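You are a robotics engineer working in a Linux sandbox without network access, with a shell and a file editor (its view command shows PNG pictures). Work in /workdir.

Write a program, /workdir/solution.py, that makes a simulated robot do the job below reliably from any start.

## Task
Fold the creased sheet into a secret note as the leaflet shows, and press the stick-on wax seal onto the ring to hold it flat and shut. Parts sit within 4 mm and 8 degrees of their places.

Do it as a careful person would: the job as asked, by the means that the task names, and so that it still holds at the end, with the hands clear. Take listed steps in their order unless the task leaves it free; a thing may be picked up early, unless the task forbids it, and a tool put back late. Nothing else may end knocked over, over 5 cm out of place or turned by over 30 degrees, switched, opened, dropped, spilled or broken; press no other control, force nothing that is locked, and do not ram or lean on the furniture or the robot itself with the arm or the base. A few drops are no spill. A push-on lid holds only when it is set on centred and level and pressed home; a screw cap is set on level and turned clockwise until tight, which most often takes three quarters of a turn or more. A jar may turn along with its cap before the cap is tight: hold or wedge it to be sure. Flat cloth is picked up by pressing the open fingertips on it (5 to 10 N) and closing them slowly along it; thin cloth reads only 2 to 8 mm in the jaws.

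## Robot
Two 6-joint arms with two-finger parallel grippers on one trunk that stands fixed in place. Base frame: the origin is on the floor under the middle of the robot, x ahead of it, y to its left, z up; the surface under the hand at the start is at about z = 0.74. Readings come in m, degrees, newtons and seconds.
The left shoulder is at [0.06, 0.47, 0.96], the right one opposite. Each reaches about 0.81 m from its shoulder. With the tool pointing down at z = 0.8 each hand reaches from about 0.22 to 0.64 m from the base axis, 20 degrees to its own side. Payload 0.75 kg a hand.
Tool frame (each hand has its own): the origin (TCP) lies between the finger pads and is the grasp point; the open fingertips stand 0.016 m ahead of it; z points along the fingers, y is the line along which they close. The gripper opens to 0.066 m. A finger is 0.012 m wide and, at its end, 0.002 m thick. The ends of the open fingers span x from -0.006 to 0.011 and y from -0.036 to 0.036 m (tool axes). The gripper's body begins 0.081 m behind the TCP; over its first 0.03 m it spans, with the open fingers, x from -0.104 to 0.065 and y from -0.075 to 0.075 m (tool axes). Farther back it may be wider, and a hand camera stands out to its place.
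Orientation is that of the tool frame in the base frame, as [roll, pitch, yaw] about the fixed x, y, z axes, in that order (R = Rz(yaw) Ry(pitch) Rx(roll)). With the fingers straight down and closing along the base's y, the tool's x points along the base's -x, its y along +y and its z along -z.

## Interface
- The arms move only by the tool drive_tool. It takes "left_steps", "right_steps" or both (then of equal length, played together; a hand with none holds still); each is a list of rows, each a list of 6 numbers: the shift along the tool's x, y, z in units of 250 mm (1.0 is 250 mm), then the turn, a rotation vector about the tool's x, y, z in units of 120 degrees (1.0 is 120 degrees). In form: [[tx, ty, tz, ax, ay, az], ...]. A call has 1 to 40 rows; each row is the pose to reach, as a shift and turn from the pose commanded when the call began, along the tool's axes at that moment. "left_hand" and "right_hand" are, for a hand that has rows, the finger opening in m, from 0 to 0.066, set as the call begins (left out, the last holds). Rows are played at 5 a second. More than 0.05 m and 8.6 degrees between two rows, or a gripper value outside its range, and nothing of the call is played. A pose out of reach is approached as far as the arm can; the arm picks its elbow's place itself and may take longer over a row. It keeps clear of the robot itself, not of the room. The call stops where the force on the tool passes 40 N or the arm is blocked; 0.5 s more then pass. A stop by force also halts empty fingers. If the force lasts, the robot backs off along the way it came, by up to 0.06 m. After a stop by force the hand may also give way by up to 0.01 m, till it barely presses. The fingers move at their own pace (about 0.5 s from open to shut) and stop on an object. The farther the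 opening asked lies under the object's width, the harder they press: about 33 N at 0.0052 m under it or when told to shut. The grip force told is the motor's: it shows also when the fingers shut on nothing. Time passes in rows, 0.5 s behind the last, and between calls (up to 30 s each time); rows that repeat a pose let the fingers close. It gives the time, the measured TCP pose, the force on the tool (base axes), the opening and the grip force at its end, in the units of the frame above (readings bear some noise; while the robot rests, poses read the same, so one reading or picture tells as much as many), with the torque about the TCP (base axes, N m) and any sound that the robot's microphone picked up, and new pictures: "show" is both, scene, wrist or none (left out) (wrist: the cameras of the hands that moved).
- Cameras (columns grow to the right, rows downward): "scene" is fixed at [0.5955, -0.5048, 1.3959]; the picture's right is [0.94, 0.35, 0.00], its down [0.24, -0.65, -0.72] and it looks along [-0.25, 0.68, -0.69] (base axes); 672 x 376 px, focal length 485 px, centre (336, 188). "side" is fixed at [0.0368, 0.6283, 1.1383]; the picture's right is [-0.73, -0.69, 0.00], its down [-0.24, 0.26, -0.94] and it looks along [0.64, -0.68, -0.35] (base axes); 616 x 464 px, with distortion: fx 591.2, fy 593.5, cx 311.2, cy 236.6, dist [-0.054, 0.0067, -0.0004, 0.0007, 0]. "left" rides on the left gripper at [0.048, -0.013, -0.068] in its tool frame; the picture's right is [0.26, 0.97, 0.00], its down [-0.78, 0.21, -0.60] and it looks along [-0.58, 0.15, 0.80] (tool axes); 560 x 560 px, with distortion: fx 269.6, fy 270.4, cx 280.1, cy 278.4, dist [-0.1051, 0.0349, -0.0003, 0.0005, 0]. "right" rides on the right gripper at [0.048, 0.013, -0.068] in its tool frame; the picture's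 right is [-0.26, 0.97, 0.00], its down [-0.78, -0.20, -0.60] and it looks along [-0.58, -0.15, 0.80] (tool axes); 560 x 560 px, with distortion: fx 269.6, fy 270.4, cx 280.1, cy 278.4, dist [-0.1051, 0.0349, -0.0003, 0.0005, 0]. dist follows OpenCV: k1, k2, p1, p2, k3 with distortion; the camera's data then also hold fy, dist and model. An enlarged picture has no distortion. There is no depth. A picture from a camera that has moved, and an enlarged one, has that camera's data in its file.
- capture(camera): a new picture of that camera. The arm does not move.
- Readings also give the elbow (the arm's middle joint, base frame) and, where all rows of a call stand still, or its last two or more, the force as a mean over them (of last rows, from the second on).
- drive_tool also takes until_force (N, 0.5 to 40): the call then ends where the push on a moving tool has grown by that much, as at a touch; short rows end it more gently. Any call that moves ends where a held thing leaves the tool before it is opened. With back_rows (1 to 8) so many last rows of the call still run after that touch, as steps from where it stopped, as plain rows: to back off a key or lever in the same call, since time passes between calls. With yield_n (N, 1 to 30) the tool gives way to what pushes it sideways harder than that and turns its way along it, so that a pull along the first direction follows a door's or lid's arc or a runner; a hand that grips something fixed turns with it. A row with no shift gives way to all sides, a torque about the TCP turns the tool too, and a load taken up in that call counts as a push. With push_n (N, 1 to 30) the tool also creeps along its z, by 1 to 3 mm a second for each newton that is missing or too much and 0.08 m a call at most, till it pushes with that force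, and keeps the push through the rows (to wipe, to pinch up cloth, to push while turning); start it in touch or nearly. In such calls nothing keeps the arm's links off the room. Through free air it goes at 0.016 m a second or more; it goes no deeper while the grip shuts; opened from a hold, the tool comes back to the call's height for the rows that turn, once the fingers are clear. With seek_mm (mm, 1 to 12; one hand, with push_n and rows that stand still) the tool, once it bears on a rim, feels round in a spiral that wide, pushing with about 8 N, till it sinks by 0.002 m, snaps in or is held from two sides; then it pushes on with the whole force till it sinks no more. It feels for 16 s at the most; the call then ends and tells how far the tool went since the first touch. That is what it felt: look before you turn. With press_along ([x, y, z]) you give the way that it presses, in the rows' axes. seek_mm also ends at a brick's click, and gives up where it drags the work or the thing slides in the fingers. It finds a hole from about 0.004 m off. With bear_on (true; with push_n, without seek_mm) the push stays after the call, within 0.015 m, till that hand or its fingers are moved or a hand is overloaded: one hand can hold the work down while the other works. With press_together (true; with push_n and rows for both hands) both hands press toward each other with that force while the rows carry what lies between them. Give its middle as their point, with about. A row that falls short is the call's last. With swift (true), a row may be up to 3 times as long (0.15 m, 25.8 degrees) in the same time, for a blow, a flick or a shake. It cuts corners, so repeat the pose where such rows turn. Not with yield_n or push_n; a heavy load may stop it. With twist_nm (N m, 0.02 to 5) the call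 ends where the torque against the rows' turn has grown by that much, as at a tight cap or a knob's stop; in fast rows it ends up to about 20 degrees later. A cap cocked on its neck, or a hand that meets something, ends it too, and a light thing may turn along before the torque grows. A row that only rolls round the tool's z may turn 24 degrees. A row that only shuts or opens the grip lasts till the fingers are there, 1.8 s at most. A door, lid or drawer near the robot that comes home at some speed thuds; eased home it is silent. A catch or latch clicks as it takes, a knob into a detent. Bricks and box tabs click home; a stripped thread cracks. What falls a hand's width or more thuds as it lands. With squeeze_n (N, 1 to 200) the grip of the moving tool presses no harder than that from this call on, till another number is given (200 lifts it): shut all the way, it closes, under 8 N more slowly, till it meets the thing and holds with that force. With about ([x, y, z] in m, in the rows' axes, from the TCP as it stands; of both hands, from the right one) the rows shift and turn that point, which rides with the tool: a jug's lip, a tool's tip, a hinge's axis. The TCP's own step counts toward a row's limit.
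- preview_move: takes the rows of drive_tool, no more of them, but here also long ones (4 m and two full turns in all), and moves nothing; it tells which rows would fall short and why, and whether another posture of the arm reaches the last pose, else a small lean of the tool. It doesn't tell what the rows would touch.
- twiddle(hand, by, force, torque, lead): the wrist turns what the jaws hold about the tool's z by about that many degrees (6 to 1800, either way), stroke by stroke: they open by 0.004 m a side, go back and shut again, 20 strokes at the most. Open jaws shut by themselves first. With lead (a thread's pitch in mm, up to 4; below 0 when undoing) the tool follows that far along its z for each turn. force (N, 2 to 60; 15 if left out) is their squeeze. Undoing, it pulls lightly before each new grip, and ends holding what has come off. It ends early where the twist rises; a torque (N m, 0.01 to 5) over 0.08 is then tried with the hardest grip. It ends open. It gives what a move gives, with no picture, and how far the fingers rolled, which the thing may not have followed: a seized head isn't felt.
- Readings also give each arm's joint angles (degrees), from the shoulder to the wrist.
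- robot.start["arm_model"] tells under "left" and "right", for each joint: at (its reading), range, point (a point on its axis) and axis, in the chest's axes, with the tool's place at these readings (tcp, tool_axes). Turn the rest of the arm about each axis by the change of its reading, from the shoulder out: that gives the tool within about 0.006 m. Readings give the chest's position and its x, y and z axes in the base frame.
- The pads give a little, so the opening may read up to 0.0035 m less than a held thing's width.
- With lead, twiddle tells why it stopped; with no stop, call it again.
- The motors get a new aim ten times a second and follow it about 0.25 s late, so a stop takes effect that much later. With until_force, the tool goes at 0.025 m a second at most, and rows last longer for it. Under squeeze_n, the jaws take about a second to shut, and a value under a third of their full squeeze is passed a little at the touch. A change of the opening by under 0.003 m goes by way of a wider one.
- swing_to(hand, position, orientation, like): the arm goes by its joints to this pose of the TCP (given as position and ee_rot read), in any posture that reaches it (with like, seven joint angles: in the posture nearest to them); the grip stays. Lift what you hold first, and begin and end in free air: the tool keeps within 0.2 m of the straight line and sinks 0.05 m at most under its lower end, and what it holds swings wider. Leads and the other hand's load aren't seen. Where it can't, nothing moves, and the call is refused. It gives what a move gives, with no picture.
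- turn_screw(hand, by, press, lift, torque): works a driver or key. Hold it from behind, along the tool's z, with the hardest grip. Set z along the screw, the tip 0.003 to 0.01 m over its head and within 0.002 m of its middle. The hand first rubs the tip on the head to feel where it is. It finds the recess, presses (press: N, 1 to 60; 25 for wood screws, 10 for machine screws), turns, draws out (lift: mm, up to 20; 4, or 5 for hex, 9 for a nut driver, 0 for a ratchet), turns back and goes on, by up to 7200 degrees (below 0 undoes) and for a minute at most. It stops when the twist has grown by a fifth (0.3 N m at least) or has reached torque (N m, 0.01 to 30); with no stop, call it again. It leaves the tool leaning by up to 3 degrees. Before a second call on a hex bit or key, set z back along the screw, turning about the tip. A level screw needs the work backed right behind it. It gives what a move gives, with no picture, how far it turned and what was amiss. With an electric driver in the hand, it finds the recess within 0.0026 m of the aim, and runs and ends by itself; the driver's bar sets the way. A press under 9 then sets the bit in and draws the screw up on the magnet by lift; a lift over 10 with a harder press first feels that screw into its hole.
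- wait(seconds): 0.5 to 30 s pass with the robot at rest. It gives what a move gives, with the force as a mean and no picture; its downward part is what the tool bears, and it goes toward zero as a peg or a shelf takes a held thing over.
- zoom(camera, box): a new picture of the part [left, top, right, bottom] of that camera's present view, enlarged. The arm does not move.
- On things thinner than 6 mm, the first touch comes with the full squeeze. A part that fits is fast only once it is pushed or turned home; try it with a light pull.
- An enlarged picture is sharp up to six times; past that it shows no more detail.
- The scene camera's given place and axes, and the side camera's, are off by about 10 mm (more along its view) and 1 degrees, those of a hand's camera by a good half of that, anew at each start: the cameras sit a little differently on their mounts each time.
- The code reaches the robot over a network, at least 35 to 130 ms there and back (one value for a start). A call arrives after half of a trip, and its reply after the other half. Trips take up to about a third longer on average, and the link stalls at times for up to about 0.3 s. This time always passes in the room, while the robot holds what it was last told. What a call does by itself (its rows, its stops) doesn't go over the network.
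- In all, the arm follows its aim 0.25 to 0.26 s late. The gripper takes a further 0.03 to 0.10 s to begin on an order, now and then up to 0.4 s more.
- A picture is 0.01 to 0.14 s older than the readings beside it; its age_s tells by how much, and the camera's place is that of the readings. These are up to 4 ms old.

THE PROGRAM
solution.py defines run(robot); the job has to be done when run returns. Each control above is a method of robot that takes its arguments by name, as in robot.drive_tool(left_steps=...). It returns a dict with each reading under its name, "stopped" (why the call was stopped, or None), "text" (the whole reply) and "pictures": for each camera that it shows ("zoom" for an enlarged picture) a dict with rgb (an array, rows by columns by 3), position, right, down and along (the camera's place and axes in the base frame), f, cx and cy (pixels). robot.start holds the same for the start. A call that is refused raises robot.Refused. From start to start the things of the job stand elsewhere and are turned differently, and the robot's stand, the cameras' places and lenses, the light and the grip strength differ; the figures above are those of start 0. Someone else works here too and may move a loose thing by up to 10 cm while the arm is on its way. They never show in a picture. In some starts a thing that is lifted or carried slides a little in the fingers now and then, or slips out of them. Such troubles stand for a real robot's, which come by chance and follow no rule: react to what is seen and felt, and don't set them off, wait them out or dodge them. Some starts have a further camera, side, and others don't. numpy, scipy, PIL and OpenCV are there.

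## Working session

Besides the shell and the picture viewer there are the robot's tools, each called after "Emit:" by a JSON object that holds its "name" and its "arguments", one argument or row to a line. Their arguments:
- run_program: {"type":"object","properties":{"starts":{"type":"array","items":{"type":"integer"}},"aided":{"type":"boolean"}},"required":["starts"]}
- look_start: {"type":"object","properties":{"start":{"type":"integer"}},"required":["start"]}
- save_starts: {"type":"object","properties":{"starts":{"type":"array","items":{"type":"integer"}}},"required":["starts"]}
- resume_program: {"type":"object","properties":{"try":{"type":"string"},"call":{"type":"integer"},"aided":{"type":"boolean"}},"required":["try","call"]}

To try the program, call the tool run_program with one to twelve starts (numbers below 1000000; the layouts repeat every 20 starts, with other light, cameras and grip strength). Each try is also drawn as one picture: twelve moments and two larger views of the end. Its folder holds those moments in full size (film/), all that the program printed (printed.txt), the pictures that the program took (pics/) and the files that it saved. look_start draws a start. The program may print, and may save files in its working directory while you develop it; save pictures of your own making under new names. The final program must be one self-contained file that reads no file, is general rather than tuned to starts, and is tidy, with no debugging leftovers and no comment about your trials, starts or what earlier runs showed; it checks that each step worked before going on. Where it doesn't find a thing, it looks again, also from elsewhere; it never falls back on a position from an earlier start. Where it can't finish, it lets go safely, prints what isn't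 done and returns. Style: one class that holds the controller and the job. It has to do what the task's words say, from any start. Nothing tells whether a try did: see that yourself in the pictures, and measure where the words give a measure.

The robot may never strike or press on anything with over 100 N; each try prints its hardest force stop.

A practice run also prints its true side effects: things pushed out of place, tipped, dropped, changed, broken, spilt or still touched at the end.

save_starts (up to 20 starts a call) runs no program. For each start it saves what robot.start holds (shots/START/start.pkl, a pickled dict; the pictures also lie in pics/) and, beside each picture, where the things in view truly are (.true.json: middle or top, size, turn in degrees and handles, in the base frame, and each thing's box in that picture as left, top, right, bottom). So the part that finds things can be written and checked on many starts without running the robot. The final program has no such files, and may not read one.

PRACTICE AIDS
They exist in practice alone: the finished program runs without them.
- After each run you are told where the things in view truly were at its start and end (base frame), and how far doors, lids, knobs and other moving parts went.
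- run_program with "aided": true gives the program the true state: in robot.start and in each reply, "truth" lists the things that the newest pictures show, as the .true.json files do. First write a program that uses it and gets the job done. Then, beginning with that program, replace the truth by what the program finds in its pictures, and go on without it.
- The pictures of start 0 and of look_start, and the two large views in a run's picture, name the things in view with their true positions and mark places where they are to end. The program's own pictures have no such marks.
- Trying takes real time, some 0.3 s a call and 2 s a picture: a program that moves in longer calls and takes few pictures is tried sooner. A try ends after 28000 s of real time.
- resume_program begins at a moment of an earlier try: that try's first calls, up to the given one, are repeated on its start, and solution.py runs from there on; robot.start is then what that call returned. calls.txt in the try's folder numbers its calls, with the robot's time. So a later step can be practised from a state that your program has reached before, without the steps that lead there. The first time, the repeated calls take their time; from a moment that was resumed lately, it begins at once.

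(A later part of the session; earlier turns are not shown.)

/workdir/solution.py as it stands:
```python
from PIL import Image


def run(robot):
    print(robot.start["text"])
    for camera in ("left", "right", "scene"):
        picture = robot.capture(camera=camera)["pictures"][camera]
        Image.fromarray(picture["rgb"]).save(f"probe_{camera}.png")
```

```bash
cd /workdir && for p in "1020 116" "1031 122" "1032 58" "1034 92" "1036 239"; do set -- $p; echo "== $1"; sed -n "$(($2-7)),$(($2))p" runs/065_start$1/calls.txt; done
```

```text
== 1020
109 244.4 s capture
110 250.5 s drive_tool
111 250.6 s capture
112 252.4 s drive_tool
113 254.2 s drive_tool
114 255.9 s drive_tool
115 257.7 s drive_tool
116 258.6 s swing_to
== 1031
115 245.1 s drive_tool
116 246.0 s drive_tool
117 247.0 s drive_tool
118 248.8 s drive_tool
119 253.2 s drive_tool
120 253.3 s capture
121 255.2 s drive_tool
122 256.0 s swing_to
== 1032
51 103.1 s drive_tool
52 104.6 s drive_tool
53 108.7 s drive_tool
54 113.3 s drive_tool
55 115.0 s drive_tool
56 117.1 s drive_tool
57 118.8 s drive_tool
58 119.7 s swing_to
== 1034
85 185.4 s capture
86 192.4 s drive_tool
87 192.5 s capture
88 194.2 s drive_tool
89 196.0 s drive_tool
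90 197.4 s drive_tool
91 199.3 s drive_tool
92 200.1 s swing_to
== 1036
232 500.4 s drive_tool
233 503.8 s drive_tool
234 504.9 s drive_tool
235 505.9 s drive_tool
236 507.0 s drive_tool
237 508.2 s drive_tool
238 510.1 s drive_tool
239 511.0 s swing_to
```

Emit:
{"name": "resume_program", "arguments": {
  "try": "065_start1020",
  "call": 114
}}

```text
start 1020: the program ran to its end; ended at 257 s after 3 calls; force stops 0; side effects: wj note is still touched; picture: runs/068_start1020/film.png
truly, at the start (base frame, m): creased sheet middle [0.486, 0.108, 0.74], turned 97.0 degrees; stick-on wax seal middle [0.503, -0.147, 0.787], turned -65.0 degrees; creased sheet hem middle [0.414, 0.099, 0.749], turned to 19.9 degrees (shut 180.0, open 0.0); grooved post middle [0.315, -0.365, 0.785], turned 0.0 degrees; grooved post middle [0.38, -0.365, 0.785], turned 180.0 degrees; seal holder middle [0.531, -0.133, 0.762], turned -65.0 degrees; creased sheet front flap middle [0.561, 0.117, 0.75], turned to 17.8 degrees (shut 180.0, open 0.0); creased sheet right corner middle [0.563, 0.236, 0.751], turned to -16.0 degrees (shut -180.0, open 0.0); grooved post middle [0.315, -0.43, 0.785], turned -90.0 degrees; grooved post middle [0.38, -0.43, 0.785], turned -90.0 degrees; creased sheet left corner middle [0.592, 0.003, 0.751], turned to -16.0 degrees (shut -180.0, open 0.0); post box roof middle [0.51, -0.395, 0.765], turned -90.0 degrees
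truly, at the end (base frame, m): creased sheet middle [0.335, 0.113, 0.74], turned 5.0 degrees; stick-on wax seal middle [0.503, -0.147, 0.787], turned -65.0 degrees; creased sheet hem middle [0.329, 0.185, 0.749], turned to 19.1 degrees (shut 180.0, open 0.0); creased sheet left corner middle [0.223, 0.043, 0.786], turned to -16.2 degrees (shut -180.0, open 0.0); creased sheet front flap middle [0.339, 0.06, 0.771], turned to 77.7 degrees (shut 180.0, open 0.0); grooved post middle [0.315, -0.365, 0.785], turned 0.0 degrees; grooved post middle [0.38, -0.365, 0.785], turned 180.0 degrees; grooved post middle [0.315, -0.43, 0.785], turned -90.0 degrees; creased sheet right corner middle [0.457, 0.062, 0.786], turned to -16.0 degrees (shut -180.0, open 0.0); grooved post middle [0.38, -0.43, 0.785], turned -90.0 degrees; post box roof middle [0.51, -0.395, 0.765], turned -90.0 degrees; seal holder middle [0.531, -0.133, 0.762], turned -65.0 degrees; post box base middle [0.435, -0.57, 0.75], turned -90.0 degrees
truly, parts that move: creased sheet hem turns from 180 (shut) to 0 (open) degrees: 19.9 at the start, 19 to 19.9 on the way, 19.1 at the end; creased sheet front flap turns from 180 (shut) to 0 (open) degrees: 17.8 at the start, 16.7 to 158.2 on the way, 77.7 at the end; creased sheet right corner turns from -180 (shut) to 0 (open) degrees: -16 at the start, -16 to -16 on the way, -16 at the end; creased sheet left corner turns from -180 (shut) to 0 (open) degrees: -16 at the start, -16.2 to -16 on the way, -16.2 at the end
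t: 255.9
left_position: [0.2453, 0.1372, 0.7574]
left_ee_rot: [-151.7, 27.4, 139.1]
left_contact_force: [1.1, -2.9, 9.7]
left_torque: [-0.17, 0.07, 0.02]
left_gripper_width: 0.0002
left_grasp_force: 24.7
left_joint angles: [48.2, 27.1, 0.0, 135.5, 116.5, 27.8, -112.2]
left_elbow: [0.1854, 0.3279, 1.1977]
left hand out of reach, approached as far as the arm can: row 5 (row 5: the arm would meet the robot's body; short by 0.005 m and 1.0 degrees)
right_position: [0.3207, -0.3214, 0.9628]
right_ee_rot: [-175.7, 0.4, -178.8]
right_contact_force: [2.2, 2.4, -0.6]
right_torque: [0.08, -0.02, 0.01]
right_gripper_width: 0.0662
right_grasp_force: 0.0
right_joint angles: [32.2, -6.6, 0.0, 116.6, -4.1, 72.0, 32.4]
right_elbow: [0.0788, -0.4577, 1.2639]
left joints allow a turn about the tool's z of: [0.0, -30.0]
chest position: [-0.0001, -0.0002, 0.96]
chest axes: [[1.0, 0.0, 0.0001], [0.0, 1.0, 0.0001], [-0.0001, -0.0001, 1.0]]
```

Emit:
{"name": "resume_program", "arguments": {
  "try": "065_start1031",
  "call": 120
}}

```text
start 1031: the program ran to its end; ended at 254 s after 3 calls; force stops 0; side effects: wj note is still touched; picture: runs/069_start1031/film.png
truly, at the start (base frame, m): creased sheet middle [0.396, 0.058, 0.74], turned -110.0 degrees; stick-on wax seal middle [0.517, -0.184, 0.787], turned -69.0 degrees; creased sheet front flap middle [0.324, 0.084, 0.75], turned to 17.9 degrees (shut 180.0, open 0.0); creased sheet left corner middle [0.35, 0.2, 0.751], turned to -16.0 degrees (shut -180.0, open 0.0); creased sheet right corner middle [0.268, -0.02, 0.751], turned to -16.0 degrees (shut -180.0, open 0.0); creased sheet hem middle [0.463, 0.033, 0.749], turned to 20.0 degrees (shut 180.0, open 0.0); grooved post middle [0.38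, -0.415, 0.785], turned 180.0 degrees; grooved post middle [0.315, -0.415, 0.785], turned 0.0 degrees; seal holder middle [0.546, -0.173, 0.762], turned -69.0 degrees; grooved post middle [0.38, -0.48, 0.785], turned -90.0 degrees; grooved post middle [0.315, -0.48, 0.785], turned -90.0 degrees; post box roof middle [0.51, -0.445, 0.765], turned -90.0 degrees; leaflet middle [0.732, 0.09, 0.873], turned -86.0 degrees
truly, at the end (base frame, m): creased sheet middle [0.411, 0.035, 0.74], turned -3.0 degrees; stick-on wax seal middle [0.517, -0.184, 0.787], turned -69.0 degrees; creased sheet front flap middle [0.408, -0.017, 0.771], turned to 80.5 degrees (shut 180.0, open 0.0); creased sheet left corner middle [0.291, -0.018, 0.787], turned to -16.2 degrees (shut -180.0, open 0.0); creased sheet hem middle [0.414, 0.106, 0.749], turned to 19.2 degrees (shut 180.0, open 0.0); creased sheet right corner middle [0.525, -0.029, 0.787], turned to -16.0 degrees (shut -180.0, open 0.0); seal holder middle [0.546, -0.173, 0.762], turned -69.0 degrees; leaflet middle [0.732, 0.09, 0.873], turned -86.0 degrees; grooved post middle [0.38, -0.415, 0.785], turned 180.0 degrees; grooved post middle [0.315, -0.415, 0.785], turned 0.0 degrees; post box roof middle [0.51, -0.445, 0.765], turned -90.0 degrees; grooved post middle [0.38, -0.48, 0.785], turned -90.0 degrees; grooved post middle [0.315, -0.48, 0.785], turned -90.0 degrees
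truly, parts that move: creased sheet front flap turns from 180 (shut) to 0 (open) degrees: 17.9 at the start, 16.7 to 162.4 on the way, 80.5 at the end; creased sheet left corner turns from -180 (shut) to 0 (open) degrees: -16 at the start, -16.2 to -16 on the way, -16.2 at the end; creased sheet right corner turns from -180 (shut) to 0 (open) degrees: -16 at the start, -16 to -16 on the way, -16 at the end; creased sheet hem turns from 180 (shut) to 0 (open) degrees: 20 at the start, 19.1 to 20 on the way, 19.2 at the end
taken
```

Emit:
{"name": "resume_program", "arguments": {
  "try": "065_start1032",
  "call": 56
}}

```text
start 1032: the program ran to its end; ended at 118 s after 3 calls; force stops 0; side effects: none; picture: runs/070_start1032/film.png
truly, at the start (base frame, m): creased sheet middle [0.467, 0.042, 0.74], turned -92.0 degrees; stick-on wax seal middle [0.343, -0.218, 0.787], turned -90.0 degrees; creased sheet left corner middle [0.379, 0.163, 0.751], turned to -16.0 degrees (shut -180.0, open 0.0); creased sheet front flap middle [0.391, 0.045, 0.75], turned to 17.9 degrees (shut 180.0, open 0.0); seal holder middle [0.374, -0.217, 0.762], turned -90.0 degrees; creased sheet hem middle [0.539, 0.039, 0.749], turned to 20.0 degrees (shut 180.0, open 0.0); creased sheet right corner middle [0.37, -0.072, 0.751], turned to -16.0 degrees (shut -180.0, open 0.0); grooved post middle [0.315, -0.415, 0.785], turned 0.0 degrees; grooved post middle [0.38, -0.415, 0.785], turned 180.0 degrees; leaflet middle [0.706, 0.005, 0.873], turned -89.0 degrees; grooved post middle [0.315, -0.48, 0.785], turned -90.0 degrees; grooved post middle [0.38, -0.48, 0.785], turned -90.0 degrees; post box roof middle [0.51, -0.445, 0.765], turned -90.0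 degrees
truly, at the end (base frame, m): creased sheet middle [0.396, 0.069, 0.74], turned -2.0 degrees; stick-on wax seal middle [0.343, -0.218, 0.787], turned -90.0 degrees; creased sheet front flap middle [0.394, 0.003, 0.764], turned to 49.0 degrees (shut 180.0, open 0.0); creased sheet right corner middle [0.511, -0.015, 0.773], turned to -16.0 degrees (shut -180.0, open 0.0); creased sheet left corner middle [0.277, -0.008, 0.773], turned to -16.0 degrees (shut -180.0, open 0.0); creased sheet hem middle [0.399, 0.141, 0.749], turned to 19.1 degrees (shut 180.0, open 0.0); grooved post middle [0.315, -0.415, 0.785], turned 0.0 degrees; grooved post middle [0.38, -0.415, 0.785], turned 180.0 degrees; seal holder middle [0.374, -0.217, 0.762], turned -90.0 degrees; grooved post middle [0.315, -0.48, 0.785], turned -90.0 degrees; grooved post middle [0.38, -0.48, 0.785], turned -90.0 degrees; leaflet middle [0.706, 0.005, 0.873], turned -89.0 degrees; post box roof middle [0.51, -0.445, 0.765], turned -90.0 degrees; post box base middle [0.435, -0.62, 0.75], turned -90.0 degrees
truly, parts that move: creased sheet left corner turns from -180 (shut) to 0 (open) degrees: -16 at the start, -16 to -16 on the way, -16 at the end; creased sheet front flap turns from 180 (shut) to 0 (open) degrees: 17.9 at the start, 17.9 to 91.1 on the way, 49 at the end; creased sheet hem turns from 180 (shut) to 0 (open) degrees: 20 at the start, 19.1 to 20 on the way, 19.1 at the end; creased sheet right corner turns from -180 (shut) to 0 (open) degrees: -16 at the start, -16 to -16 on the way, -16 at the end
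t: 117.1
left_position: [0.3986, 0.004, 0.8129]
left_ee_rot: [-179.6, 0.5, 175.7]
left_contact_force: [-3.6, 4.7, 0.0]
left_mean force: [-3.69, 4.68, -0.35]
left_torque: [-0.11, -0.18, 0.02]
left_gripper_width: 0.066
left_grasp_force: 0.1
left_joint angles: [54.0, 55.8, 0.0, 47.1, -0.1, 76.6, 49.7]
left_elbow: [0.2243, 0.2414, 1.0786]
left hand out of reach, approached as far as the arm can: row 1 (row 1: the arm can't take that pose from this posture; short by 0.0 m and 3.0 degrees)
right_position: [0.3168, -0.3009, 0.9644]
right_ee_rot: [174.8, -2.4, 174.8]
right_contact_force: [2.1, 0.8, -1.5]
right_mean force: [2.64, 1.6, -1.48]
right_torque: [0.0, -0.08, 0.01]
right_gripper_width: 0.0656
right_grasp_force: 0.2
right_joint angles: [29.7, -7.3, 0.0, 117.1, 6.0, 69.2, 32.9]
right_elbow: [0.079, -0.4603, 1.2618]
left joints allow a turn about the tool's z of: [220.0, -120.0]
chest position: [0.0002, 0.0, 0.9602]
chest axes: [[1.0, 0.0, 0.0], [0.0, 1.0, 0.0], [0.0, 0.0, 1.0]]
```

Emit:
{"name": "resume_program", "arguments": {
  "try": "065_start1034",
  "call": 90
}}

```text
start 1034: the program ran to its end; ended at 198 s after 3 calls; force stops 0; side effects: wj note is still touched; picture: runs/071_start1034/film.png
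truly, at the start (base frame, m): creased sheet middle [0.437, 0.124, 0.74], turned -96.0 degrees; stick-on wax seal middle [0.374, -0.123, 0.787], turned -99.0 degrees; seal holder middle [0.405, -0.128, 0.762], turned -99.0 degrees; creased sheet left corner middle [0.357, 0.251, 0.751], turned to -16.0 degrees (shut -180.0, open 0.0); creased sheet right corner middle [0.332, 0.017, 0.751], turned to -16.0 degrees (shut -180.0, open 0.0); creased sheet front flap middle [0.361, 0.132, 0.75], turned to 17.9 degrees (shut 180.0, open 0.0); creased sheet hem middle [0.508, 0.117, 0.749], turned to 20.0 degrees (shut 180.0, open 0.0); grooved post middle [0.315, -0.365, 0.785], turned 0.0 degrees; grooved post middle [0.38, -0.365, 0.785], turned -180.0 degrees; leaflet middle [0.64, 0.04, 0.873], turned -97.0 degrees; grooved post middle [0.315, -0.43, 0.785], turned -90.0 degrees; grooved post middle [0.38, -0.43, 0.785], turned -90.0 degrees; post box roof middle [0.51, -0.395, 0.765], turned -90.0 degrees
truly, at the end (base frame, m): creased sheet middle [0.359, 0.137, 0.74], turned -2.0 degrees; stick-on wax seal middle [0.374, -0.123, 0.787], turned -99.0 degrees; creased sheet left corner middle [0.24, 0.08, 0.786], turned to -16.0 degrees (shut -180.0, open 0.0); creased sheet hem middle [0.361, 0.208, 0.749], turned to 19.3 degrees (shut 180.0, open 0.0); creased sheet front flap middle [0.357, 0.084, 0.771], turned to 78.9 degrees (shut 180.0, open 0.0); grooved post middle [0.315, -0.365, 0.785], turned 0.0 degrees; grooved post middle [0.38, -0.365, 0.785], turned -180.0 degrees; grooved post middle [0.315, -0.43, 0.785], turned -90.0 degrees; grooved post middle [0.38, -0.43, 0.785], turned -90.0 degrees; creased sheet right corner middle [0.474, 0.073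, 0.786], turned to -16.0 degrees (shut -180.0, open 0.0); seal holder middle [0.405, -0.128, 0.762], turned -99.0 degrees; post box roof middle [0.51, -0.395, 0.765], turned -90.0 degrees; post box base middle [0.435, -0.57, 0.75], turned -90.0 degrees; leaflet middle [0.64, 0.04, 0.873], turned -97.0 degrees
truly, parts that move: creased sheet left corner turns from -180 (shut) to 0 (open) degrees: -16 at the start, -16 to -16 on the way, -16 at the end; creased sheet right corner turns from -180 (shut) to 0 (open) degrees: -16 at the start, -16 to -16 on the way, -16 at the end; creased sheet front flap turns from 180 (shut) to 0 (open) degrees: 17.9 at the start, 17.9 to 159.5 on the way, 78.9 at the end; creased sheet hem turns from 180 (shut) to 0 (open) degrees: 20 at the start, 19.3 to 20 on the way, 19.3 at the end
t: 197.4
left_position: [0.2362, 0.1726, 0.7565]
left_ee_rot: [-150.6, 25.3, 135.0]
left_contact_force: [-0.1, -2.3, 7.6]
left_torque: [-0.16, 0.07, 0.06]
left_gripper_width: 0.0
left_grasp_force: 15.5
left_joint angles: [42.3, 25.9, 0.0, 139.3, 104.8, 31.7, -110.2]
left_elbow: [0.196, 0.3489, 1.2034]
left hand out of reach, approached as far as the arm can: row 4 (row 4: the arm would meet the robot's body; short by 0.005 m and 1.0 degrees)
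right_position: [0.3212, -0.3026, 0.9652]
right_ee_rot: [179.1, 0.5, 177.1]
right_contact_force: [2.6, 1.4, -0.7]
right_torque: [0.05, -0.03, -0.07]
right_gripper_width: 0.0658
right_grasp_force: 0.2
right_joint angles: [32.4, -6.7, 0.0, 116.2, 0.5, 69.6, 35.0]
right_elbow: [0.0826, -0.4572, 1.2671]
left joints allow a turn about the tool's z of: [0.0, -20.0]
chest position: [-0.0002, -0.0, 0.96]
chest axes: [[1.0, 0.0, 0.0], [0.0, 1.0, 0.0001], [0.0, -0.0001, 1.0]]
```

Emit:
{"name": "resume_program", "arguments": {
  "try": "065_start1036",
  "call": 237
}}

```text
start 1036: the program ran to its end; ended at 509 s after 3 calls; force stops 0; side effects: wj note is still touched; wj note flap is still touched; wj note left is still touched; picture: runs/072_start1036/film.png
truly, at the start (base frame, m): creased sheet middle [0.364, 0.035, 0.74], turned -91.0 degrees; stick-on wax seal middle [0.319, -0.231, 0.787], turned -114.0 degrees; creased sheet front flap middle [0.289, 0.037, 0.75], turned to 17.8 degrees (shut 180.0, open 0.0); creased sheet left corner middle [0.274, 0.155, 0.751], turned to -16.0 degrees (shut -180.0, open 0.0); creased sheet hem middle [0.436, 0.034, 0.749], turned to 19.9 degrees (shut 180.0, open 0.0); seal holder middle [0.348, -0.244, 0.762], turned -114.0 degrees; creased sheet right corner middle [0.269, -0.08, 0.751], turned to -16.0 degrees (shut -180.0, open 0.0); leaflet middle [0.614, -0.008, 0.873], turned -79.0 degrees; grooved post middle [0.33, -0.465, 0.785], turned 180.0 degrees; grooved post middle [0.265, -0.465, 0.785], turned 0.0 degrees
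truly, at the end (base frame, m): creased sheet middle [0.366, -0.047, 0.74], turned -2.0 degrees; stick-on wax seal middle [0.319, -0.231, 0.787], turned -114.0 degrees; creased sheet left corner middle [0.27, -0.063, 0.744], turned to -169.1 degrees (shut -180.0, open 0.0); creased sheet front flap middle [0.366, -0.062, 0.741], turned to 180.1 degrees (shut 180.0, open 0.0); creased sheet right corner middle [0.484, -0.05, 0.745], turned to -16.0 degrees (shut -180.0, open 0.0); creased sheet hem middle [0.369, 0.024, 0.75], turned to 21.2 degrees (shut 180.0, open 0.0); seal holder middle [0.348, -0.244, 0.762], turned -114.0 degrees; leaflet middle [0.614, -0.008, 0.873], turned -79.0 degrees; grooved post middle [0.33, -0.465, 0.785], turned 180.0 degrees; grooved post middle [0.265, -0.465, 0.785], turned 0.0 degrees; post box roof middle [0.46, -0.495, 0.765], turned -90.0 degrees
truly, parts that move: creased sheet front flap turns from 180 (shut) to 0 (open) degrees: 17.8 at the start, 16.8 to 180.1 on the way, 180.1 at the end; creased sheet left corner turns from -180 (shut) to 0 (open) degrees: -16 at the start, -180.1 to -16 on the way, -169.1 at the end; creased sheet hem turns from 180 (shut) to 0 (open) degrees: 19.9 at the start, 19.5 to 23.3 on the way, 21.2 at the end; creased sheet right corner turns from -180 (shut) to 0 (open) degrees: -16 at the start, -16 to -15.9 on the way, -16 at the end
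t: 508.2
left_position: [0.2509, -0.0701, 0.7617]
left_ee_rot: [-173.0, 20.0, 108.6]
left_contact_force: [-0.6, -0.2, 2.9]
left_torque: [0.09, -0.06, -0.06]
left_gripper_width: 0.0001
left_grasp_force: 16.6
left_joint angles: [67.7, 47.2, 0.0, 77.8, 14.0, 36.3, -14.9]
left_elbow: [0.1588, 0.2291, 1.118]
left hand out of reach, approached as far as the arm can: row 3 (row 3: the arm would meet the robot's body; short by 0.01 m and 2.0 degrees)
right_position: [0.4012, -0.085, 0.7616]
right_ee_rot: [153.2, -1.2, 176.4]
right_contact_force: [-6.1, -7.5, 22.3]
right_torque: [0.12, 0.24, 0.04]
right_gripper_width: 0.0
right_grasp_force: 16.6
right_joint angles: [41.0, 39.8, 0.0, 95.3, 38.9, 32.2, 13.8]
right_elbow: [0.2383, -0.3129, 1.1521]
left joints allow a turn about the tool's z of: [0.0, -130.0]
chest position: [-0.0002, 0.0001, 0.96]
chest axes: [[1.0, 0.0, 0.0003], [0.0, 1.0, 0.0], [-0.0003, 0.0, 1.0]]
```

```bash
cd /workdir && cp old/v065/core.py solution.py && cmp solution.py final_solution_backup.py && rm final_solution_backup.py && python3 -m py_compile solution.py && echo restored
```

```text
restored
```

Emit:
{"name": "run_program", "arguments": {
  "starts": [1040,1041,1042,1043,1044,1045,1046,1047,1048,1049]
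}}

```text
start 1040: the program ran to its end; ended at 956 s after 493 calls; force stops 0; side effects: none; picture: runs/073_start1040/film.png
truly, at the start (base frame, m): creased sheet middle [0.486, 0.108, 0.74], turned 97.0 degrees; stick-on wax seal middle [0.503, -0.147, 0.787], turned -65.0 degrees; creased sheet hem middle [0.414, 0.099, 0.749], turned to 19.9 degrees (shut 180.0, open 0.0); seal holder middle [0.531, -0.133, 0.762], turned -65.0 degrees; grooved post middle [0.315, -0.365, 0.785], turned 0.0 degrees; creased sheet right corner middle [0.563, 0.236, 0.751], turned to -16.0 degrees (shut -180.0, open 0.0); grooved post middle [0.38, -0.365, 0.785], turned 180.0 degrees; creased sheet front flap middle [0.561, 0.117, 0.75], turned to 17.8 degrees (shut 180.0, open 0.0); creased sheet left corner middle [0.592, 0.003, 0.751], turned to -16.0 degrees (shut -180.0, open 0.0); grooved post middle [0.315, -0.43, 0.785], turned -90.0 degrees; grooved post middle [0.38, -0.43, 0.785], turned -90.0 degrees; leaflet middle [0.728, 0.113, 0.873], turned -86.0 degrees; post box roof middle [0.51, -0.395, 0.765], turned -90.0 degrees
truly, at the end (base frame, m): creased sheet middle [0.339, 0.018, 0.74], turned 5.0 degrees; stick-on wax seal middle [0.34, 0.001, 0.744], turned 5.0 degrees; grooved post middle [0.315, -0.365, 0.785], turned 0.0 degrees; grooved post middle [0.38, -0.365, 0.785], turned 180.0 degrees; grooved post middle [0.315, -0.43, 0.785], turned -90.0 degrees; grooved post middle [0.38, -0.43, 0.785], turned -90.0 degrees; post box roof middle [0.51, -0.395, 0.765], turned -90.0 degrees; seal holder middle [0.531, -0.134, 0.762], turned -64.0 degrees; creased sheet hem middle [0.337, 0.037, 0.742], turned to 180.0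 degrees (shut 180.0, open 0.0); post box base middle [0.435, -0.57, 0.75], turned -90.0 degrees; creased sheet front flap middle [0.34, 0.004, 0.741], turned to 180.0 degrees (shut 180.0, open 0.0); creased sheet left corner middle [0.245, -0.01, 0.741], turned to -179.8 degrees (shut -180.0, open 0.0); creased sheet right corner middle [0.436, 0.007, 0.741], turned to -179.8 degrees (shut -180.0, open 0.0)
truly, parts that move: creased sheet hem turns from 180 (shut) to 0 (open) degrees: 19.9 at the start, 19 to 180.1 on the way, 180 at the end; creased sheet right corner turns from -180 (shut) to 0 (open) degrees: -16 at the start, -180.1 to -15.9 on the way, -179.8 at the end; creased sheet front flap turns from 180 (shut) to 0 (open) degrees: 17.8 at the start, 16.6 to 180.1 on the way, 180 at the end; creased sheet left corner turns from -180 (shut) to 0 (open) degrees: -16 at the start, -180.1 to -16 on the way, -179.8 at the end

start 1041: the program ran to its end; ended at 881 s after 425 calls; force stops 0; side effects: none; picture: runs/073_start1041/film.png
truly, at the start (base frame, m): creased sheet middle [0.404, 0.055, 0.74], turned -58.0 degrees; stick-on wax seal middle [0.388, -0.222, 0.787], turned -105.0 degrees; seal holder middle [0.418, -0.23, 0.762], turned -105.0 degrees; creased sheet left corner middle [0.263, 0.105, 0.751], turned to -16.0 degrees (shut -180.0, open 0.0); creased sheet front flap middle [0.34, 0.015, 0.75], turned to 17.8 degrees (shut 180.0, open 0.0); creased sheet right corner middle [0.388, -0.094, 0.751], turned to -16.0 degrees (shut -180.0, open 0.0); creased sheet hem middle [0.465, 0.093, 0.749], turned to 19.9 degrees (shut 180.0, open 0.0); grooved post middle [0.33, -0.465, 0.785], turned -180.0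 degrees; grooved post middle [0.265, -0.465, 0.785], turned 0.0 degrees; grooved post middle [0.33, -0.53, 0.785], turned -90.0 degrees; leaflet middle [0.681, -0.048, 0.873], turned -98.0 degrees; grooved post middle [0.265, -0.53, 0.785], turned -90.0 degrees; post box roof middle [0.46, -0.495, 0.765], turned -90.0 degrees
truly, at the end (base frame, m): creased sheet middle [0.343, 0.018, 0.74], turned -1.0 degrees; stick-on wax seal middle [0.343, 0.002, 0.744], turned -1.0 degrees; grooved post middle [0.33, -0.465, 0.785], turned -180.0 degrees; seal holder middle [0.418, -0.23, 0.762], turned -105.0 degrees; grooved post middle [0.265, -0.465, 0.785], turned 0.0 degrees; grooved post middle [0.33, -0.53, 0.785], turned -90.0 degrees; grooved post middle [0.265, -0.53, 0.785], turned -90.0 degrees; post box roof middle [0.46, -0.495, 0.765], turned -90.0 degrees; creased sheet hem middle [0.344, 0.037, 0.742], turned to 180.0 degrees (shut 180.0, open 0.0); creased sheet front flap middle [0.343, 0.004, 0.741], turned to 180.0 degrees (shut 180.0, open 0.0); creased sheet left corner middle [0.247, 0.0, 0.741], turned to -179.8 degrees (shut -180.0, open 0.0); creased sheet right corner middle [0.439, -0.003, 0.741], turned to -179.8 degrees (shut -180.0, open 0.0); post box base middle [0.385, -0.67, 0.75], turned -90.0 degrees
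truly, parts that move: creased sheet left corner turns from -180 (shut) to 0 (open) degrees: -16 at the start, -180.1 to -16 on the way, -179.8 at the end; creased sheet front flap turns from 180 (shut) to 0 (open) degrees: 17.8 at the start, 17.8 to 180.1 on the way, 180 at the end; creased sheet right corner turns from -180 (shut) to 0 (open) degrees: -16 at the start, -180.1 to -16 on the way, -179.8 at the end; creased sheet hem turns from 180 (shut) to 0 (open) degrees: 19.9 at the start, 19 to 180.1 on the way, 180 at the end

start 1042: the program ran to its end; ended at 872 s after 427 calls; force stops 0; side effects: none; picture: runs/073_start1042/film.png
truly, at the start (base frame, m): creased sheet middle [0.408, 0.105, 0.74], turned -143.0 degrees; stick-on wax seal middle [0.411, -0.096, 0.787], turned -121.0 degrees; seal holder middle [0.438, -0.112, 0.762], turned -121.0 degrees; creased sheet left corner middle [0.447, 0.25, 0.751], turned to -16.0 degrees (shut -180.0, open 0.0); creased sheet front flap middle [0.363, 0.166, 0.75], turned to 17.8 degrees (shut 180.0, open 0.0); grooved post middle [0.315, -0.315, 0.785], turned 0.0 degrees; grooved post middle [0.38, -0.315, 0.785], turned -180.0 degrees; creased sheet right corner middle [0.258, 0.11, 0.751], turned to -16.0 degrees (shut -180.0, open 0.0); creased sheet hem middle [0.451, 0.048, 0.749], turned to 19.9 degrees (shut 180.0, open 0.0); grooved post middle [0.315, -0.38, 0.785], turned -90.0 degrees; grooved post middle [0.38, -0.38, 0.785], turned -90.0 degrees; post box roof middle [0.51, -0.345, 0.765], turned -90.0 degrees; leaflet middle [0.754, 0.173, 0.873], turned -92.0 degrees
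truly, at the end (base frame, m): creased sheet middle [0.353, 0.024, 0.74], turned 6.0 degrees; stick-on wax seal middle [0.356, 0.008, 0.744], turned 6.0 degrees; grooved post middle [0.315, -0.315, 0.785], turned 0.0 degrees; grooved post middle [0.38, -0.315, 0.785], turned -180.0 degrees; grooved post middle [0.315, -0.38, 0.785], turned -90.0 degrees; grooved post middle [0.38, -0.38, 0.785], turned -90.0 degrees; post box roof middle [0.51, -0.345, 0.765], turned -90.0 degrees; seal holder middle [0.438, -0.113, 0.762], turned -121.0 degrees; post box base middle [0.435, -0.52, 0.75], turned -90.0 degrees; creased sheet hem middle [0.351, 0.043, 0.742], turned to 180.0 degrees (shut 180.0, open 0.0); creased sheet front flap middle [0.355, 0.009, 0.741], turned to 180.0 degrees (shut 180.0, open 0.0); creased sheet left corner middle [0.26, -0.005, 0.741], turned to -179.9 degrees (shut -180.0, open 0.0); creased sheet right corner middle [0.451, 0.013, 0.741], turned to -179.9 degrees (shut -180.0, open 0.0); slotted wall middle [0.328, -0.705, 0.783], turned -90.0 degrees; plywood wall middle [0.366, -0.705, 0.783], turned -90.0 degrees; plywood wall middle [0.404, -0.705, 0.783], turned -90.0 degrees
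truly, parts that move: creased sheet left corner turns from -180 (shut) to 0 (open) degrees: -16 at the start, -180.1 to -16 on the way, -179.9 at the end; creased sheet front flap turns from 180 (shut) to 0 (open) degrees: 17.8 at the start, 17.8 to 180.1 on the way, 180 at the end; creased sheet right corner turns from -180 (shut) to 0 (open) degrees: -16 at the start, -180.1 to -16 on the way, -179.9 at the end; creased sheet hem turns from 180 (shut) to 0 (open) degrees: 19.9 at the start, 19.4 to 180.1 on the way, 180 at the end

start 1043: the program ran to its end; ended at 902 s after 451 calls; force stops 0; side effects: none; picture: runs/073_start1043/film.png
truly, at the start (base frame, m): creased sheet middle [0.438, 0.161, 0.74], turned -94.0 degrees; stick-on wax seal middle [0.276, -0.177, 0.787], turned -64.0 degrees; seal holder middle [0.304, -0.163, 0.762], turned -64.0 degrees; creased sheet right corner middle [0.338, 0.049, 0.751], turned to -16.0 degrees (shut -180.0, open 0.0); creased sheet left corner middle [0.352, 0.284, 0.751], turned to -16.0 degrees (shut -180.0, open 0.0); creased sheet front flap middle [0.362, 0.166, 0.75], turned to 17.8 degrees (shut 180.0, open 0.0); grooved post middle [0.33, -0.365, 0.785], turned 180.0 degrees; grooved post middle [0.265, -0.365, 0.785], turned 0.0 degrees; creased sheet hem middle [0.509, 0.156, 0.749], turned to 19.9 degrees (shut 180.0, open 0.0); grooved post middle [0.33, -0.43, 0.785], turned -90.0 degrees; leaflet middle [0.687, -0.059, 0.873], turned -88.0 degrees; grooved post middle [0.265, -0.43, 0.785], turned -90.0 degrees; post box roof middle [0.46, -0.395, 0.765], turned -90.0 degrees
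truly, at the end (base frame, m): creased sheet middle [0.342, 0.037, 0.74], turned 1.0 degrees; stick-on wax seal middle [0.342, 0.021, 0.744], turned 1.0 degrees; grooved post middle [0.33, -0.365, 0.785], turned 180.0 degrees; grooved post middle [0.265, -0.365, 0.785], turned 0.0 degrees; grooved post middle [0.33, -0.43, 0.785], turned -90.0 degrees; grooved post middle [0.265, -0.43, 0.785], turned -90.0 degrees; seal holder middle [0.304, -0.163, 0.762], turned -64.0 degrees; post box roof middle [0.46, -0.395, 0.765], turned -90.0 degrees; creased sheet hem middle [0.342, 0.056, 0.742], turned to 180.0 degrees (shut 180.0, open 0.0); post box base middle [0.385, -0.57, 0.75], turned -90.0 degrees; creased sheet front flap middle [0.342, 0.023, 0.741], turned to 180.0 degrees (shut 180.0, open 0.0); creased sheet left corner middle [0.247, 0.016, 0.741], turned to -179.9 degrees (shut -180.0, open 0.0); creased sheet right corner middle [0.438, 0.019, 0.741], turned to -179.9 degrees (shut -180.0, open 0.0)
truly, parts that move: creased sheet right corner turns from -180 (shut) to 0 (open) degrees: -16 at the start, -180.1 to -16 on the way, -179.9 at the end; creased sheet left corner turns from -180 (shut) to 0 (open) degrees: -16 at the start, -180.1 to -16 on the way, -179.9 at the end; creased sheet front flap turns from 180 (shut) to 0 (open) degrees: 17.8 at the start, 17.8 to 180.1 on the way, 180 at the end; creased sheet hem turns from 180 (shut) to 0 (open) degrees: 19.9 at the start, 19.1 to 180.1 on the way, 180 at the end

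start 1044: the program ran to its end; ended at 891 s after 423 calls; force stops 0; side effects: none; picture: runs/073_start1044/film.png
truly, at the start (base frame, m): creased sheet middle [0.398, 0.09, 0.74], turned -115.0 degrees; stick-on wax seal middle [0.441, -0.123, 0.787], turned -107.0 degrees; creased sheet left corner middle [0.364, 0.236, 0.751], turned to -16.0 degrees (shut -180.0, open 0.0); creased sheet front flap middle [0.329, 0.123, 0.75], turned to 17.8 degrees (shut 180.0, open 0.0); seal holder middle [0.471, -0.132, 0.762], turned -107.0 degrees; creased sheet hem middle [0.463, 0.06, 0.749], turned to 19.9 degrees (shut 180.0, open 0.0); creased sheet right corner middle [0.264, 0.024, 0.751], turned to -16.0 degrees (shut -180.0, open 0.0); grooved post middle [0.33, -0.415, 0.785], turned 180.0 degrees; grooved post middle [0.265, -0.415, 0.785], turned 0.0 degrees; grooved post middle [0.33, -0.48, 0.785], turned -90.0 degrees; grooved post middle [0.265, -0.48, 0.785], turned -90.0 degrees; leaflet middle [0.685, 0.013, 0.873], turned -78.0 degrees; post box roof middle [0.46, -0.445, 0.765], turned -90.0 degrees
truly, at the end (base frame, m): creased sheet middle [0.335, 0.039, 0.74], turned -2.0 degrees; stick-on wax seal middle [0.335, 0.021, 0.744], turned -2.0 degrees; grooved post middle [0.33, -0.415, 0.785], turned 180.0 degrees; grooved post middle [0.265, -0.415, 0.785], turned 0.0 degrees; grooved post middle [0.33, -0.48, 0.785], turned -90.0 degrees; grooved post middle [0.265, -0.48, 0.785], turned -90.0 degrees; post box roof middle [0.46, -0.445, 0.765], turned -90.0 degrees; seal holder middle [0.471, -0.132, 0.762], turned -107.0 degrees; creased sheet hem middle [0.335, 0.058, 0.742], turned to 180.0 degrees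 (shut 180.0, open 0.0); creased sheet front flap middle [0.334, 0.024, 0.741], turned to 180.0 degrees (shut 180.0, open 0.0); creased sheet left corner middle [0.238, 0.022, 0.741], turned to -179.9 degrees (shut -180.0, open 0.0); post box base middle [0.385, -0.62, 0.75], turned -90.0 degrees; creased sheet right corner middle [0.43, 0.016, 0.741], turned to -179.9 degrees (shut -180.0, open 0.0)
truly, parts that move: creased sheet left corner turns from -180 (shut) to 0 (open) degrees: -16 at the start, -180.1 to -16 on the way, -179.9 at the end; creased sheet front flap turns from 180 (shut) to 0 (open) degrees: 17.8 at the start, 17.8 to 180.1 on the way, 180 at the end; creased sheet hem turns from 180 (shut) to 0 (open) degrees: 19.9 at the start, 19.2 to 180.1 on the way, 180 at the end; creased sheet right corner turns from -180 (shut) to 0 (open) degrees: -16 at the start, -180.1 to -16 on the way, -179.9 at the end

start 1045: the program ran to its end; ended at 888 s after 432 calls; force stops 0; side effects: none; picture: runs/073_start1045/film.png
truly, at the start (base frame, m): creased sheet middle [0.427, 0.242, 0.74], turned -71.0 degrees; stick-on wax seal middle [0.382, -0.127, 0.787], turned -119.0 degrees; seal holder middle [0.409, -0.142, 0.762], turned -119.0 degrees; creased sheet right corner middle [0.379, 0.1, 0.751], turned to -16.0 degrees (shut -180.0, open 0.0); creased sheet hem middle [0.495, 0.265, 0.749], turned to 19.9 degrees (shut 180.0, open 0.0); creased sheet left corner middle [0.301, 0.321, 0.751], turned to -16.0 degrees (shut -180.0, open 0.0); creased sheet front flap middle [0.355, 0.216, 0.75], turned to 17.8 degrees (shut 180.0, open 0.0); grooved post middle [0.33, -0.315, 0.785], turned -180.0 degrees;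 leaflet middle [0.668, -0.014, 0.873], turned -99.0 degrees; grooved post middle [0.265, -0.315, 0.785], turned 0.0 degrees; grooved post middle [0.33, -0.38, 0.785], turned -90.0 degrees; post box roof middle [0.46, -0.345, 0.765], turned -90.0 degrees
truly, at the end (base frame, m): creased sheet middle [0.35, 0.024, 0.74], turned 1.0 degrees; stick-on wax seal middle [0.35, 0.006, 0.744], turned 1.0 degrees; grooved post middle [0.33, -0.315, 0.785], turned -180.0 degrees; grooved post middle [0.265, -0.315, 0.785], turned 0.0 degrees; grooved post middle [0.33, -0.38, 0.785], turned -90.0 degrees; grooved post middle [0.265, -0.38, 0.785], turned -90.0 degrees; post box roof middle [0.46, -0.345, 0.765], turned -90.0 degrees; seal holder middle [0.409, -0.142, 0.762], turned -118.0 degrees; post box base middle [0.385, -0.52, 0.75], turned -90.0 degrees; creased sheet hem middle [0.349, 0.043, 0.742], turned to 180.0 degrees (shut 180.0, open 0.0); creased sheet front flap middle [0.35, 0.009, 0.741], turned to 179.9 degrees (shut 180.0, open 0.0); creased sheet left corner middle [0.254, 0.002, 0.741], turned to -180.0 degrees (shut -180.0, open 0.0); creased sheet right corner middle [0.446, 0.005, 0.741], turned to -180.0 degrees (shut -180.0, open 0.0); plywood wall middle [0.316, -0.705, 0.783], turned -90.0 degrees; plywood wall middle [0.354, -0.705, 0.783], turned -90.0 degrees; slotted wall middle [0.278, -0.705, 0.783], turned -90.0 degrees
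truly, parts that move: creased sheet right corner turns from -180 (shut) to 0 (open) degrees: -16 at the start, -180.1 to -16 on the way, -180 at the end; creased sheet hem turns from 180 (shut) to 0 (open) degrees: 19.9 at the start, 19 to 180.1 on the way, 180 at the end; creased sheet left corner turns from -180 (shut) to 0 (open) degrees: -16 at the start, -180.1 to -16 on the way, -180 at the end; creased sheet front flap turns from 180 (shut) to 0 (open) degrees: 17.8 at the start, 17.8 to 180.1 on the way, 179.9 at the end

start 1046: the program ran to its end; ended at 921 s after 492 calls; force stops 0; side effects: none; picture: runs/073_start1046/film.png
truly, at the start (base frame, m): creased sheet middle [0.41, 0.028, 0.74], turned -90.0 degrees; stick-on wax seal middle [0.438, -0.18, 0.787], turned -73.0 degrees; seal holder middle [0.468, -0.171, 0.762], turned -73.0 degrees; creased sheet right corner middle [0.318, -0.089, 0.751], turned to -16.0 degrees (shut -180.0, open 0.0); creased sheet left corner middle [0.317, 0.145, 0.751], turned to -16.0 degrees (shut -180.0, open 0.0); creased sheet front flap middle [0.334, 0.028, 0.75], turned to 17.8 degrees (shut 180.0, open 0.0); grooved post middle [0.33, -0.365, 0.785], turned -180.0 degrees; grooved post middle [0.265, -0.365, 0.785], turned 0.0 degrees; creased sheet hem middle [0.482, 0.028, 0.749], turned to 19.9 degrees (shut 180.0, open 0.0); grooved post middle [0.33, -0.43, 0.785], turned -90.0 degrees; post box roof middle [0.46, -0.395, 0.765], turned -90.0 degrees; leaflet middle [0.634, 0.122, 0.873], turned -81.0 degrees; grooved post middle [0.265, -0.43, 0.785], turned -90.0 degrees
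truly, at the end (base frame, m): creased sheet middle [0.33, 0.015, 0.74], turned 0.0 degrees; stick-on wax seal middle [0.33, -0.002, 0.744], turned 0.0 degrees; grooved post middle [0.33, -0.365, 0.785], turned -180.0 degrees; grooved post middle [0.265, -0.365, 0.785], turned 0.0 degrees; grooved post middle [0.33, -0.43, 0.785], turned -90.0 degrees; grooved post middle [0.265, -0.43, 0.785], turned -90.0 degrees; post box roof middle [0.46, -0.395, 0.765], turned -90.0 degrees; seal holder middle [0.468, -0.17, 0.762], turned -73.0 degrees; post box base middle [0.385, -0.57, 0.75], turned -90.0 degrees; creased sheet hem middle [0.331, 0.034, 0.742], turned to 180.0 degrees (shut 180.0, open 0.0); creased sheet front flap middle [0.33, 0.0, 0.741], turned to 180.0 degrees (shut 180.0, open 0.0); leaflet middle [0.634, 0.122, 0.873], turned -81.0 degrees; creased sheet left corner middle [0.235, -0.005, 0.741], turned to -179.9 degrees (shut -180.0, open 0.0); creased sheet right corner middle [0.426, -0.005, 0.741], turned to -179.9 degrees (shut -180.0, open 0.0)
truly, parts that move: creased sheet right corner turns from -180 (shut) to 0 (open) degrees: -16 at the start, -180.1 to -16 on the way, -179.9 at the end; creased sheet left corner turns from -180 (shut) to 0 (open) degrees: -16 at the start, -180.1 to -16 on the way, -179.9 at the end; creased sheet front flap turns from 180 (shut) to 0 (open) degrees: 17.8 at the start, 17.8 to 180.1 on the way, 180 at the end; creased sheet hem turns from 180 (shut) to 0 (open) degrees: 19.9 at the start, 15.6 to 180.1 on the way, 180 at the end

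start 1047: the program ran to its end; ended at 874 s after 412 calls; force stops 0; side effects: none; picture: runs/073_start1047/film.png
truly, at the start (base frame, m): creased sheet middle [0.48, 0.079, 0.74], turned 172.0 degrees; stick-on wax seal middle [0.493, -0.181, 0.787], turned -78.0 degrees; grooved post middle [0.365, -0.365, 0.785], turned 0.0 degrees; creased sheet right corner middle [0.377, 0.187, 0.751], turned to -16.0 degrees (shut -180.0, open 0.0); grooved post middle [0.43, -0.365, 0.785], turned -180.0 degrees; seal holder middle [0.524, -0.174, 0.762], turned -78.0 degrees; grooved post middle [0.365, -0.43, 0.785], turned -90.0 degrees; creased sheet hem middle [0.47, 0.008, 0.749], turned to 19.9 degrees (shut 180.0, open 0.0); creased sheet front flap middle [0.491, 0.154, 0.75], turned to 17.8 degrees (shut 180.0, open 0.0); grooved post middle [0.43, -0.43, 0.785], turned -90.0 degrees
truly, at the end (base frame, m): creased sheet middle [0.419, -0.03, 0.74], turned -1.0 degrees; stick-on wax seal middle [0.419, -0.046, 0.744], turned -2.0 degrees; grooved post middle [0.365, -0.365, 0.785], turned 0.0 degrees; grooved post middle [0.365, -0.43, 0.785], turned -90.0 degrees; grooved post middle [0.43, -0.365, 0.785], turned -180.0 degrees; grooved post middle [0.43, -0.43, 0.785], turned -90.0 degrees; seal holder middle [0.524, -0.174, 0.762], turned -78.0 degrees; post box roof middle [0.56, -0.395, 0.765], turned -90.0 degrees; creased sheet left corner middle [0.323, -0.048, 0.741], turned to -180.0 degrees (shut -180.0, open 0.0); creased sheet front flap middle [0.419, -0.044, 0.741], turned to 179.9 degrees (shut 180.0, open 0.0); post box base middle [0.485, -0.57, 0.75], turned -90.0 degrees; creased sheet hem middle [0.42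, -0.011, 0.742], turned to 180.1 degrees (shut 180.0, open 0.0); creased sheet right corner middle [0.514, -0.052, 0.741], turned to -180.0 degrees (shut -180.0, open 0.0)
truly, parts that move: creased sheet right corner turns from -180 (shut) to 0 (open) degrees: -16 at the start, -180.1 to -16 on the way, -180 at the end; creased sheet hem turns from 180 (shut) to 0 (open) degrees: 19.9 at the start, 19.1 to 180.1 on the way, 180.1 at the end; creased sheet front flap turns from 180 (shut) to 0 (open) degrees: 17.8 at the start, 17.8 to 180.1 on the way, 179.9 at the end; creased sheet left corner turns from -180 (shut) to 0 (open) degrees: -16 at the start, -180.1 to -16 on the way, -180 at the end

start 1048: the program ran to its end; ended at 1036 s after 526 calls; force stops 0; side effects: none; picture: runs/073_start1048/film.png
truly, at the start (base frame, m): creased sheet middle [0.427, 0.132, 0.74], turned -112.0 degrees; stick-on wax seal middle [0.417, -0.134, 0.787], turned -61.0 degrees; creased sheet left corner middle [0.384, 0.276, 0.751], turned to -16.0 degrees (shut -180.0, open 0.0); creased sheet front flap middle [0.357, 0.16, 0.75], turned to 17.9 degrees (shut 180.0, open 0.0); seal holder middle [0.444, -0.119, 0.762], turned -61.0 degrees; creased sheet hem middle [0.494, 0.106, 0.749], turned to 20.0 degrees (shut 180.0, open 0.0); creased sheet right corner middle [0.297, 0.058, 0.751], turned to -16.0 degrees (shut -180.0, open 0.0); grooved post middle [0.315, -0.315, 0.785], turned 0.0 degrees; grooved post middle [0.38, -0.315, 0.785], turned 180.0 degrees; leaflet middle [0.674, 0.102, 0.873], turned -83.0 degrees; grooved post middle [0.315, -0.38, 0.785], turned -90.0 degrees; grooved post middle [0.38, -0.38, 0.785],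 turned -90.0 degrees; post box roof middle [0.51, -0.345, 0.765], turned -90.0 degrees
truly, at the end (base frame, m): creased sheet middle [0.34, 0.022, 0.74], turned 1.0 degrees; stick-on wax seal middle [0.341, 0.003, 0.744], turned 1.0 degrees; grooved post middle [0.315, -0.315, 0.785], turned 0.0 degrees; grooved post middle [0.38, -0.315, 0.785], turned 180.0 degrees; grooved post middle [0.315, -0.38, 0.785], turned -90.0 degrees; grooved post middle [0.38, -0.38, 0.785], turned -90.0 degrees; post box roof middle [0.51, -0.345, 0.765], turned -90.0 degrees; seal holder middle [0.444, -0.119, 0.762], turned -61.0 degrees; post box base middle [0.435, -0.52, 0.75], turned -90.0 degrees; creased sheet hem middle [0.34, 0.041, 0.742], turned to 180.0 degrees (shut 180.0, open 0.0); creased sheet front flap middle [0.341, 0.007, 0.741], turned to 180.0 degrees (shut 180.0, open 0.0); creased sheet left corner middle [0.245, -0.001, 0.741], turned to -179.8 degrees (shut -180.0, open 0.0); creased sheet right corner middle [0.436, 0.004, 0.741], turned to -179.8 degrees (shut -180.0, open 0.0); leaflet middle [0.674, 0.102, 0.873], turned -83.0 degrees; slotted wall middle [0.328, -0.705, 0.783], turned -90.0 degrees; plywood wall middle [0.366, -0.705, 0.783], turned -90.0 degrees
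truly, parts that move: creased sheet left corner turns from -180 (shut) to 0 (open) degrees: -16 at the start, -180.1 to -16 on the way, -179.8 at the end; creased sheet front flap turns from 180 (shut) to 0 (open) degrees: 17.9 at the start, 17.9 to 180.1 on the way, 180 at the end; creased sheet hem turns from 180 (shut) to 0 (open) degrees: 20 at the start, 20 to 180.1 on the way, 180 at the end; creased sheet right corner turns from -180 (shut) to 0 (open) degrees: -16 at the start, -180.1 to -15.9 on the way, -179.8 at the end

start 1049: the program ran to its end; ended at 868 s after 422 calls; force stops 0; side effects: none; picture: runs/073_start1049/film.png
truly, at the start (base frame, m): creased sheet middle [0.424, 0.106, 0.74], turned -24.0 degrees; stick-on wax seal middle [0.434, -0.175, 0.787], turned -71.0 degrees; seal holder middle [0.464, -0.165, 0.762], turned -71.0 degrees; creased sheet hem middle [0.453, 0.171, 0.749], turned to 19.9 degrees (shut 180.0, open 0.0); creased sheet front flap middle [0.392, 0.036, 0.75], turned to 17.8 degrees (shut 180.0, open 0.0); creased sheet left corner middle [0.279, 0.069, 0.751], turned to -16.0 degrees (shut -180.0, open 0.0); creased sheet right corner middle [0.492, -0.027, 0.751], turned to -16.0 degrees (shut -180.0, open 0.0); grooved post middle [0.43, -0.365, 0.785], turned 180.0 degrees; grooved post middle [0.365, -0.365, 0.785], turned 0.0 degrees; grooved post middle [0.365, -0.43, 0.785], turned -90.0 degrees; grooved post middle [0.43, -0.43, 0.785], turned -90.0 degrees; post box roof middle [0.56, -0.395, 0.765], turned -90.0 degrees; leaflet middle [0.804, -0.007, 0.873], turned -94.0 degrees
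truly, at the end (base frame, m): creased sheet middle [0.388, 0.007, 0.74], turned -6.0 degrees; stick-on wax seal middle [0.387, -0.009, 0.744], turned -6.0 degrees; grooved post middle [0.365, -0.365, 0.785], turned 0.0 degrees; grooved post middle [0.43, -0.365, 0.785], turned 180.0 degrees; grooved post middle [0.365, -0.43, 0.785], turned -90.0 degrees; grooved post middle [0.43, -0.43, 0.785], turned -90.0 degrees; seal holder middle [0.464, -0.166, 0.762], turned -71.0 degrees; post box roof middle [0.56, -0.395, 0.765], turned -90.0 degrees; creased sheet hem middle [0.39, 0.026, 0.742], turned to 180.0 degrees (shut 180.0, open 0.0); creased sheet left corner middle [0.291, -0.004, 0.741], turned to -179.8 degrees (shut -180.0, open 0.0); creased sheet front flap middle [0.386, -0.008, 0.741], turned to 180.0 degrees (shut 180.0, open 0.0); post box base middle [0.485, -0.57, 0.75], turned -90.0 degrees; creased sheet right corner middle [0.481, -0.022, 0.741], turned to -179.8 degrees (shut -180.0, open 0.0)
truly, parts that move: creased sheet hem turns from 180 (shut) to 0 (open) degrees: 19.9 at the start, 19.5 to 180.1 on the way, 180 at the end; creased sheet front flap turns from 180 (shut) to 0 (open) degrees: 17.8 at the start, 17.8 to 180.1 on the way, 180 at the end; creased sheet left corner turns from -180 (shut) to 0 (open) degrees: -16 at the start, -180.1 to -16 on the way, -179.8 at the end; creased sheet right corner turns from -180 (shut) to 0 (open) degrees: -16 at the start, -180.1 to -16 on the way, -179.8 at the end
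```

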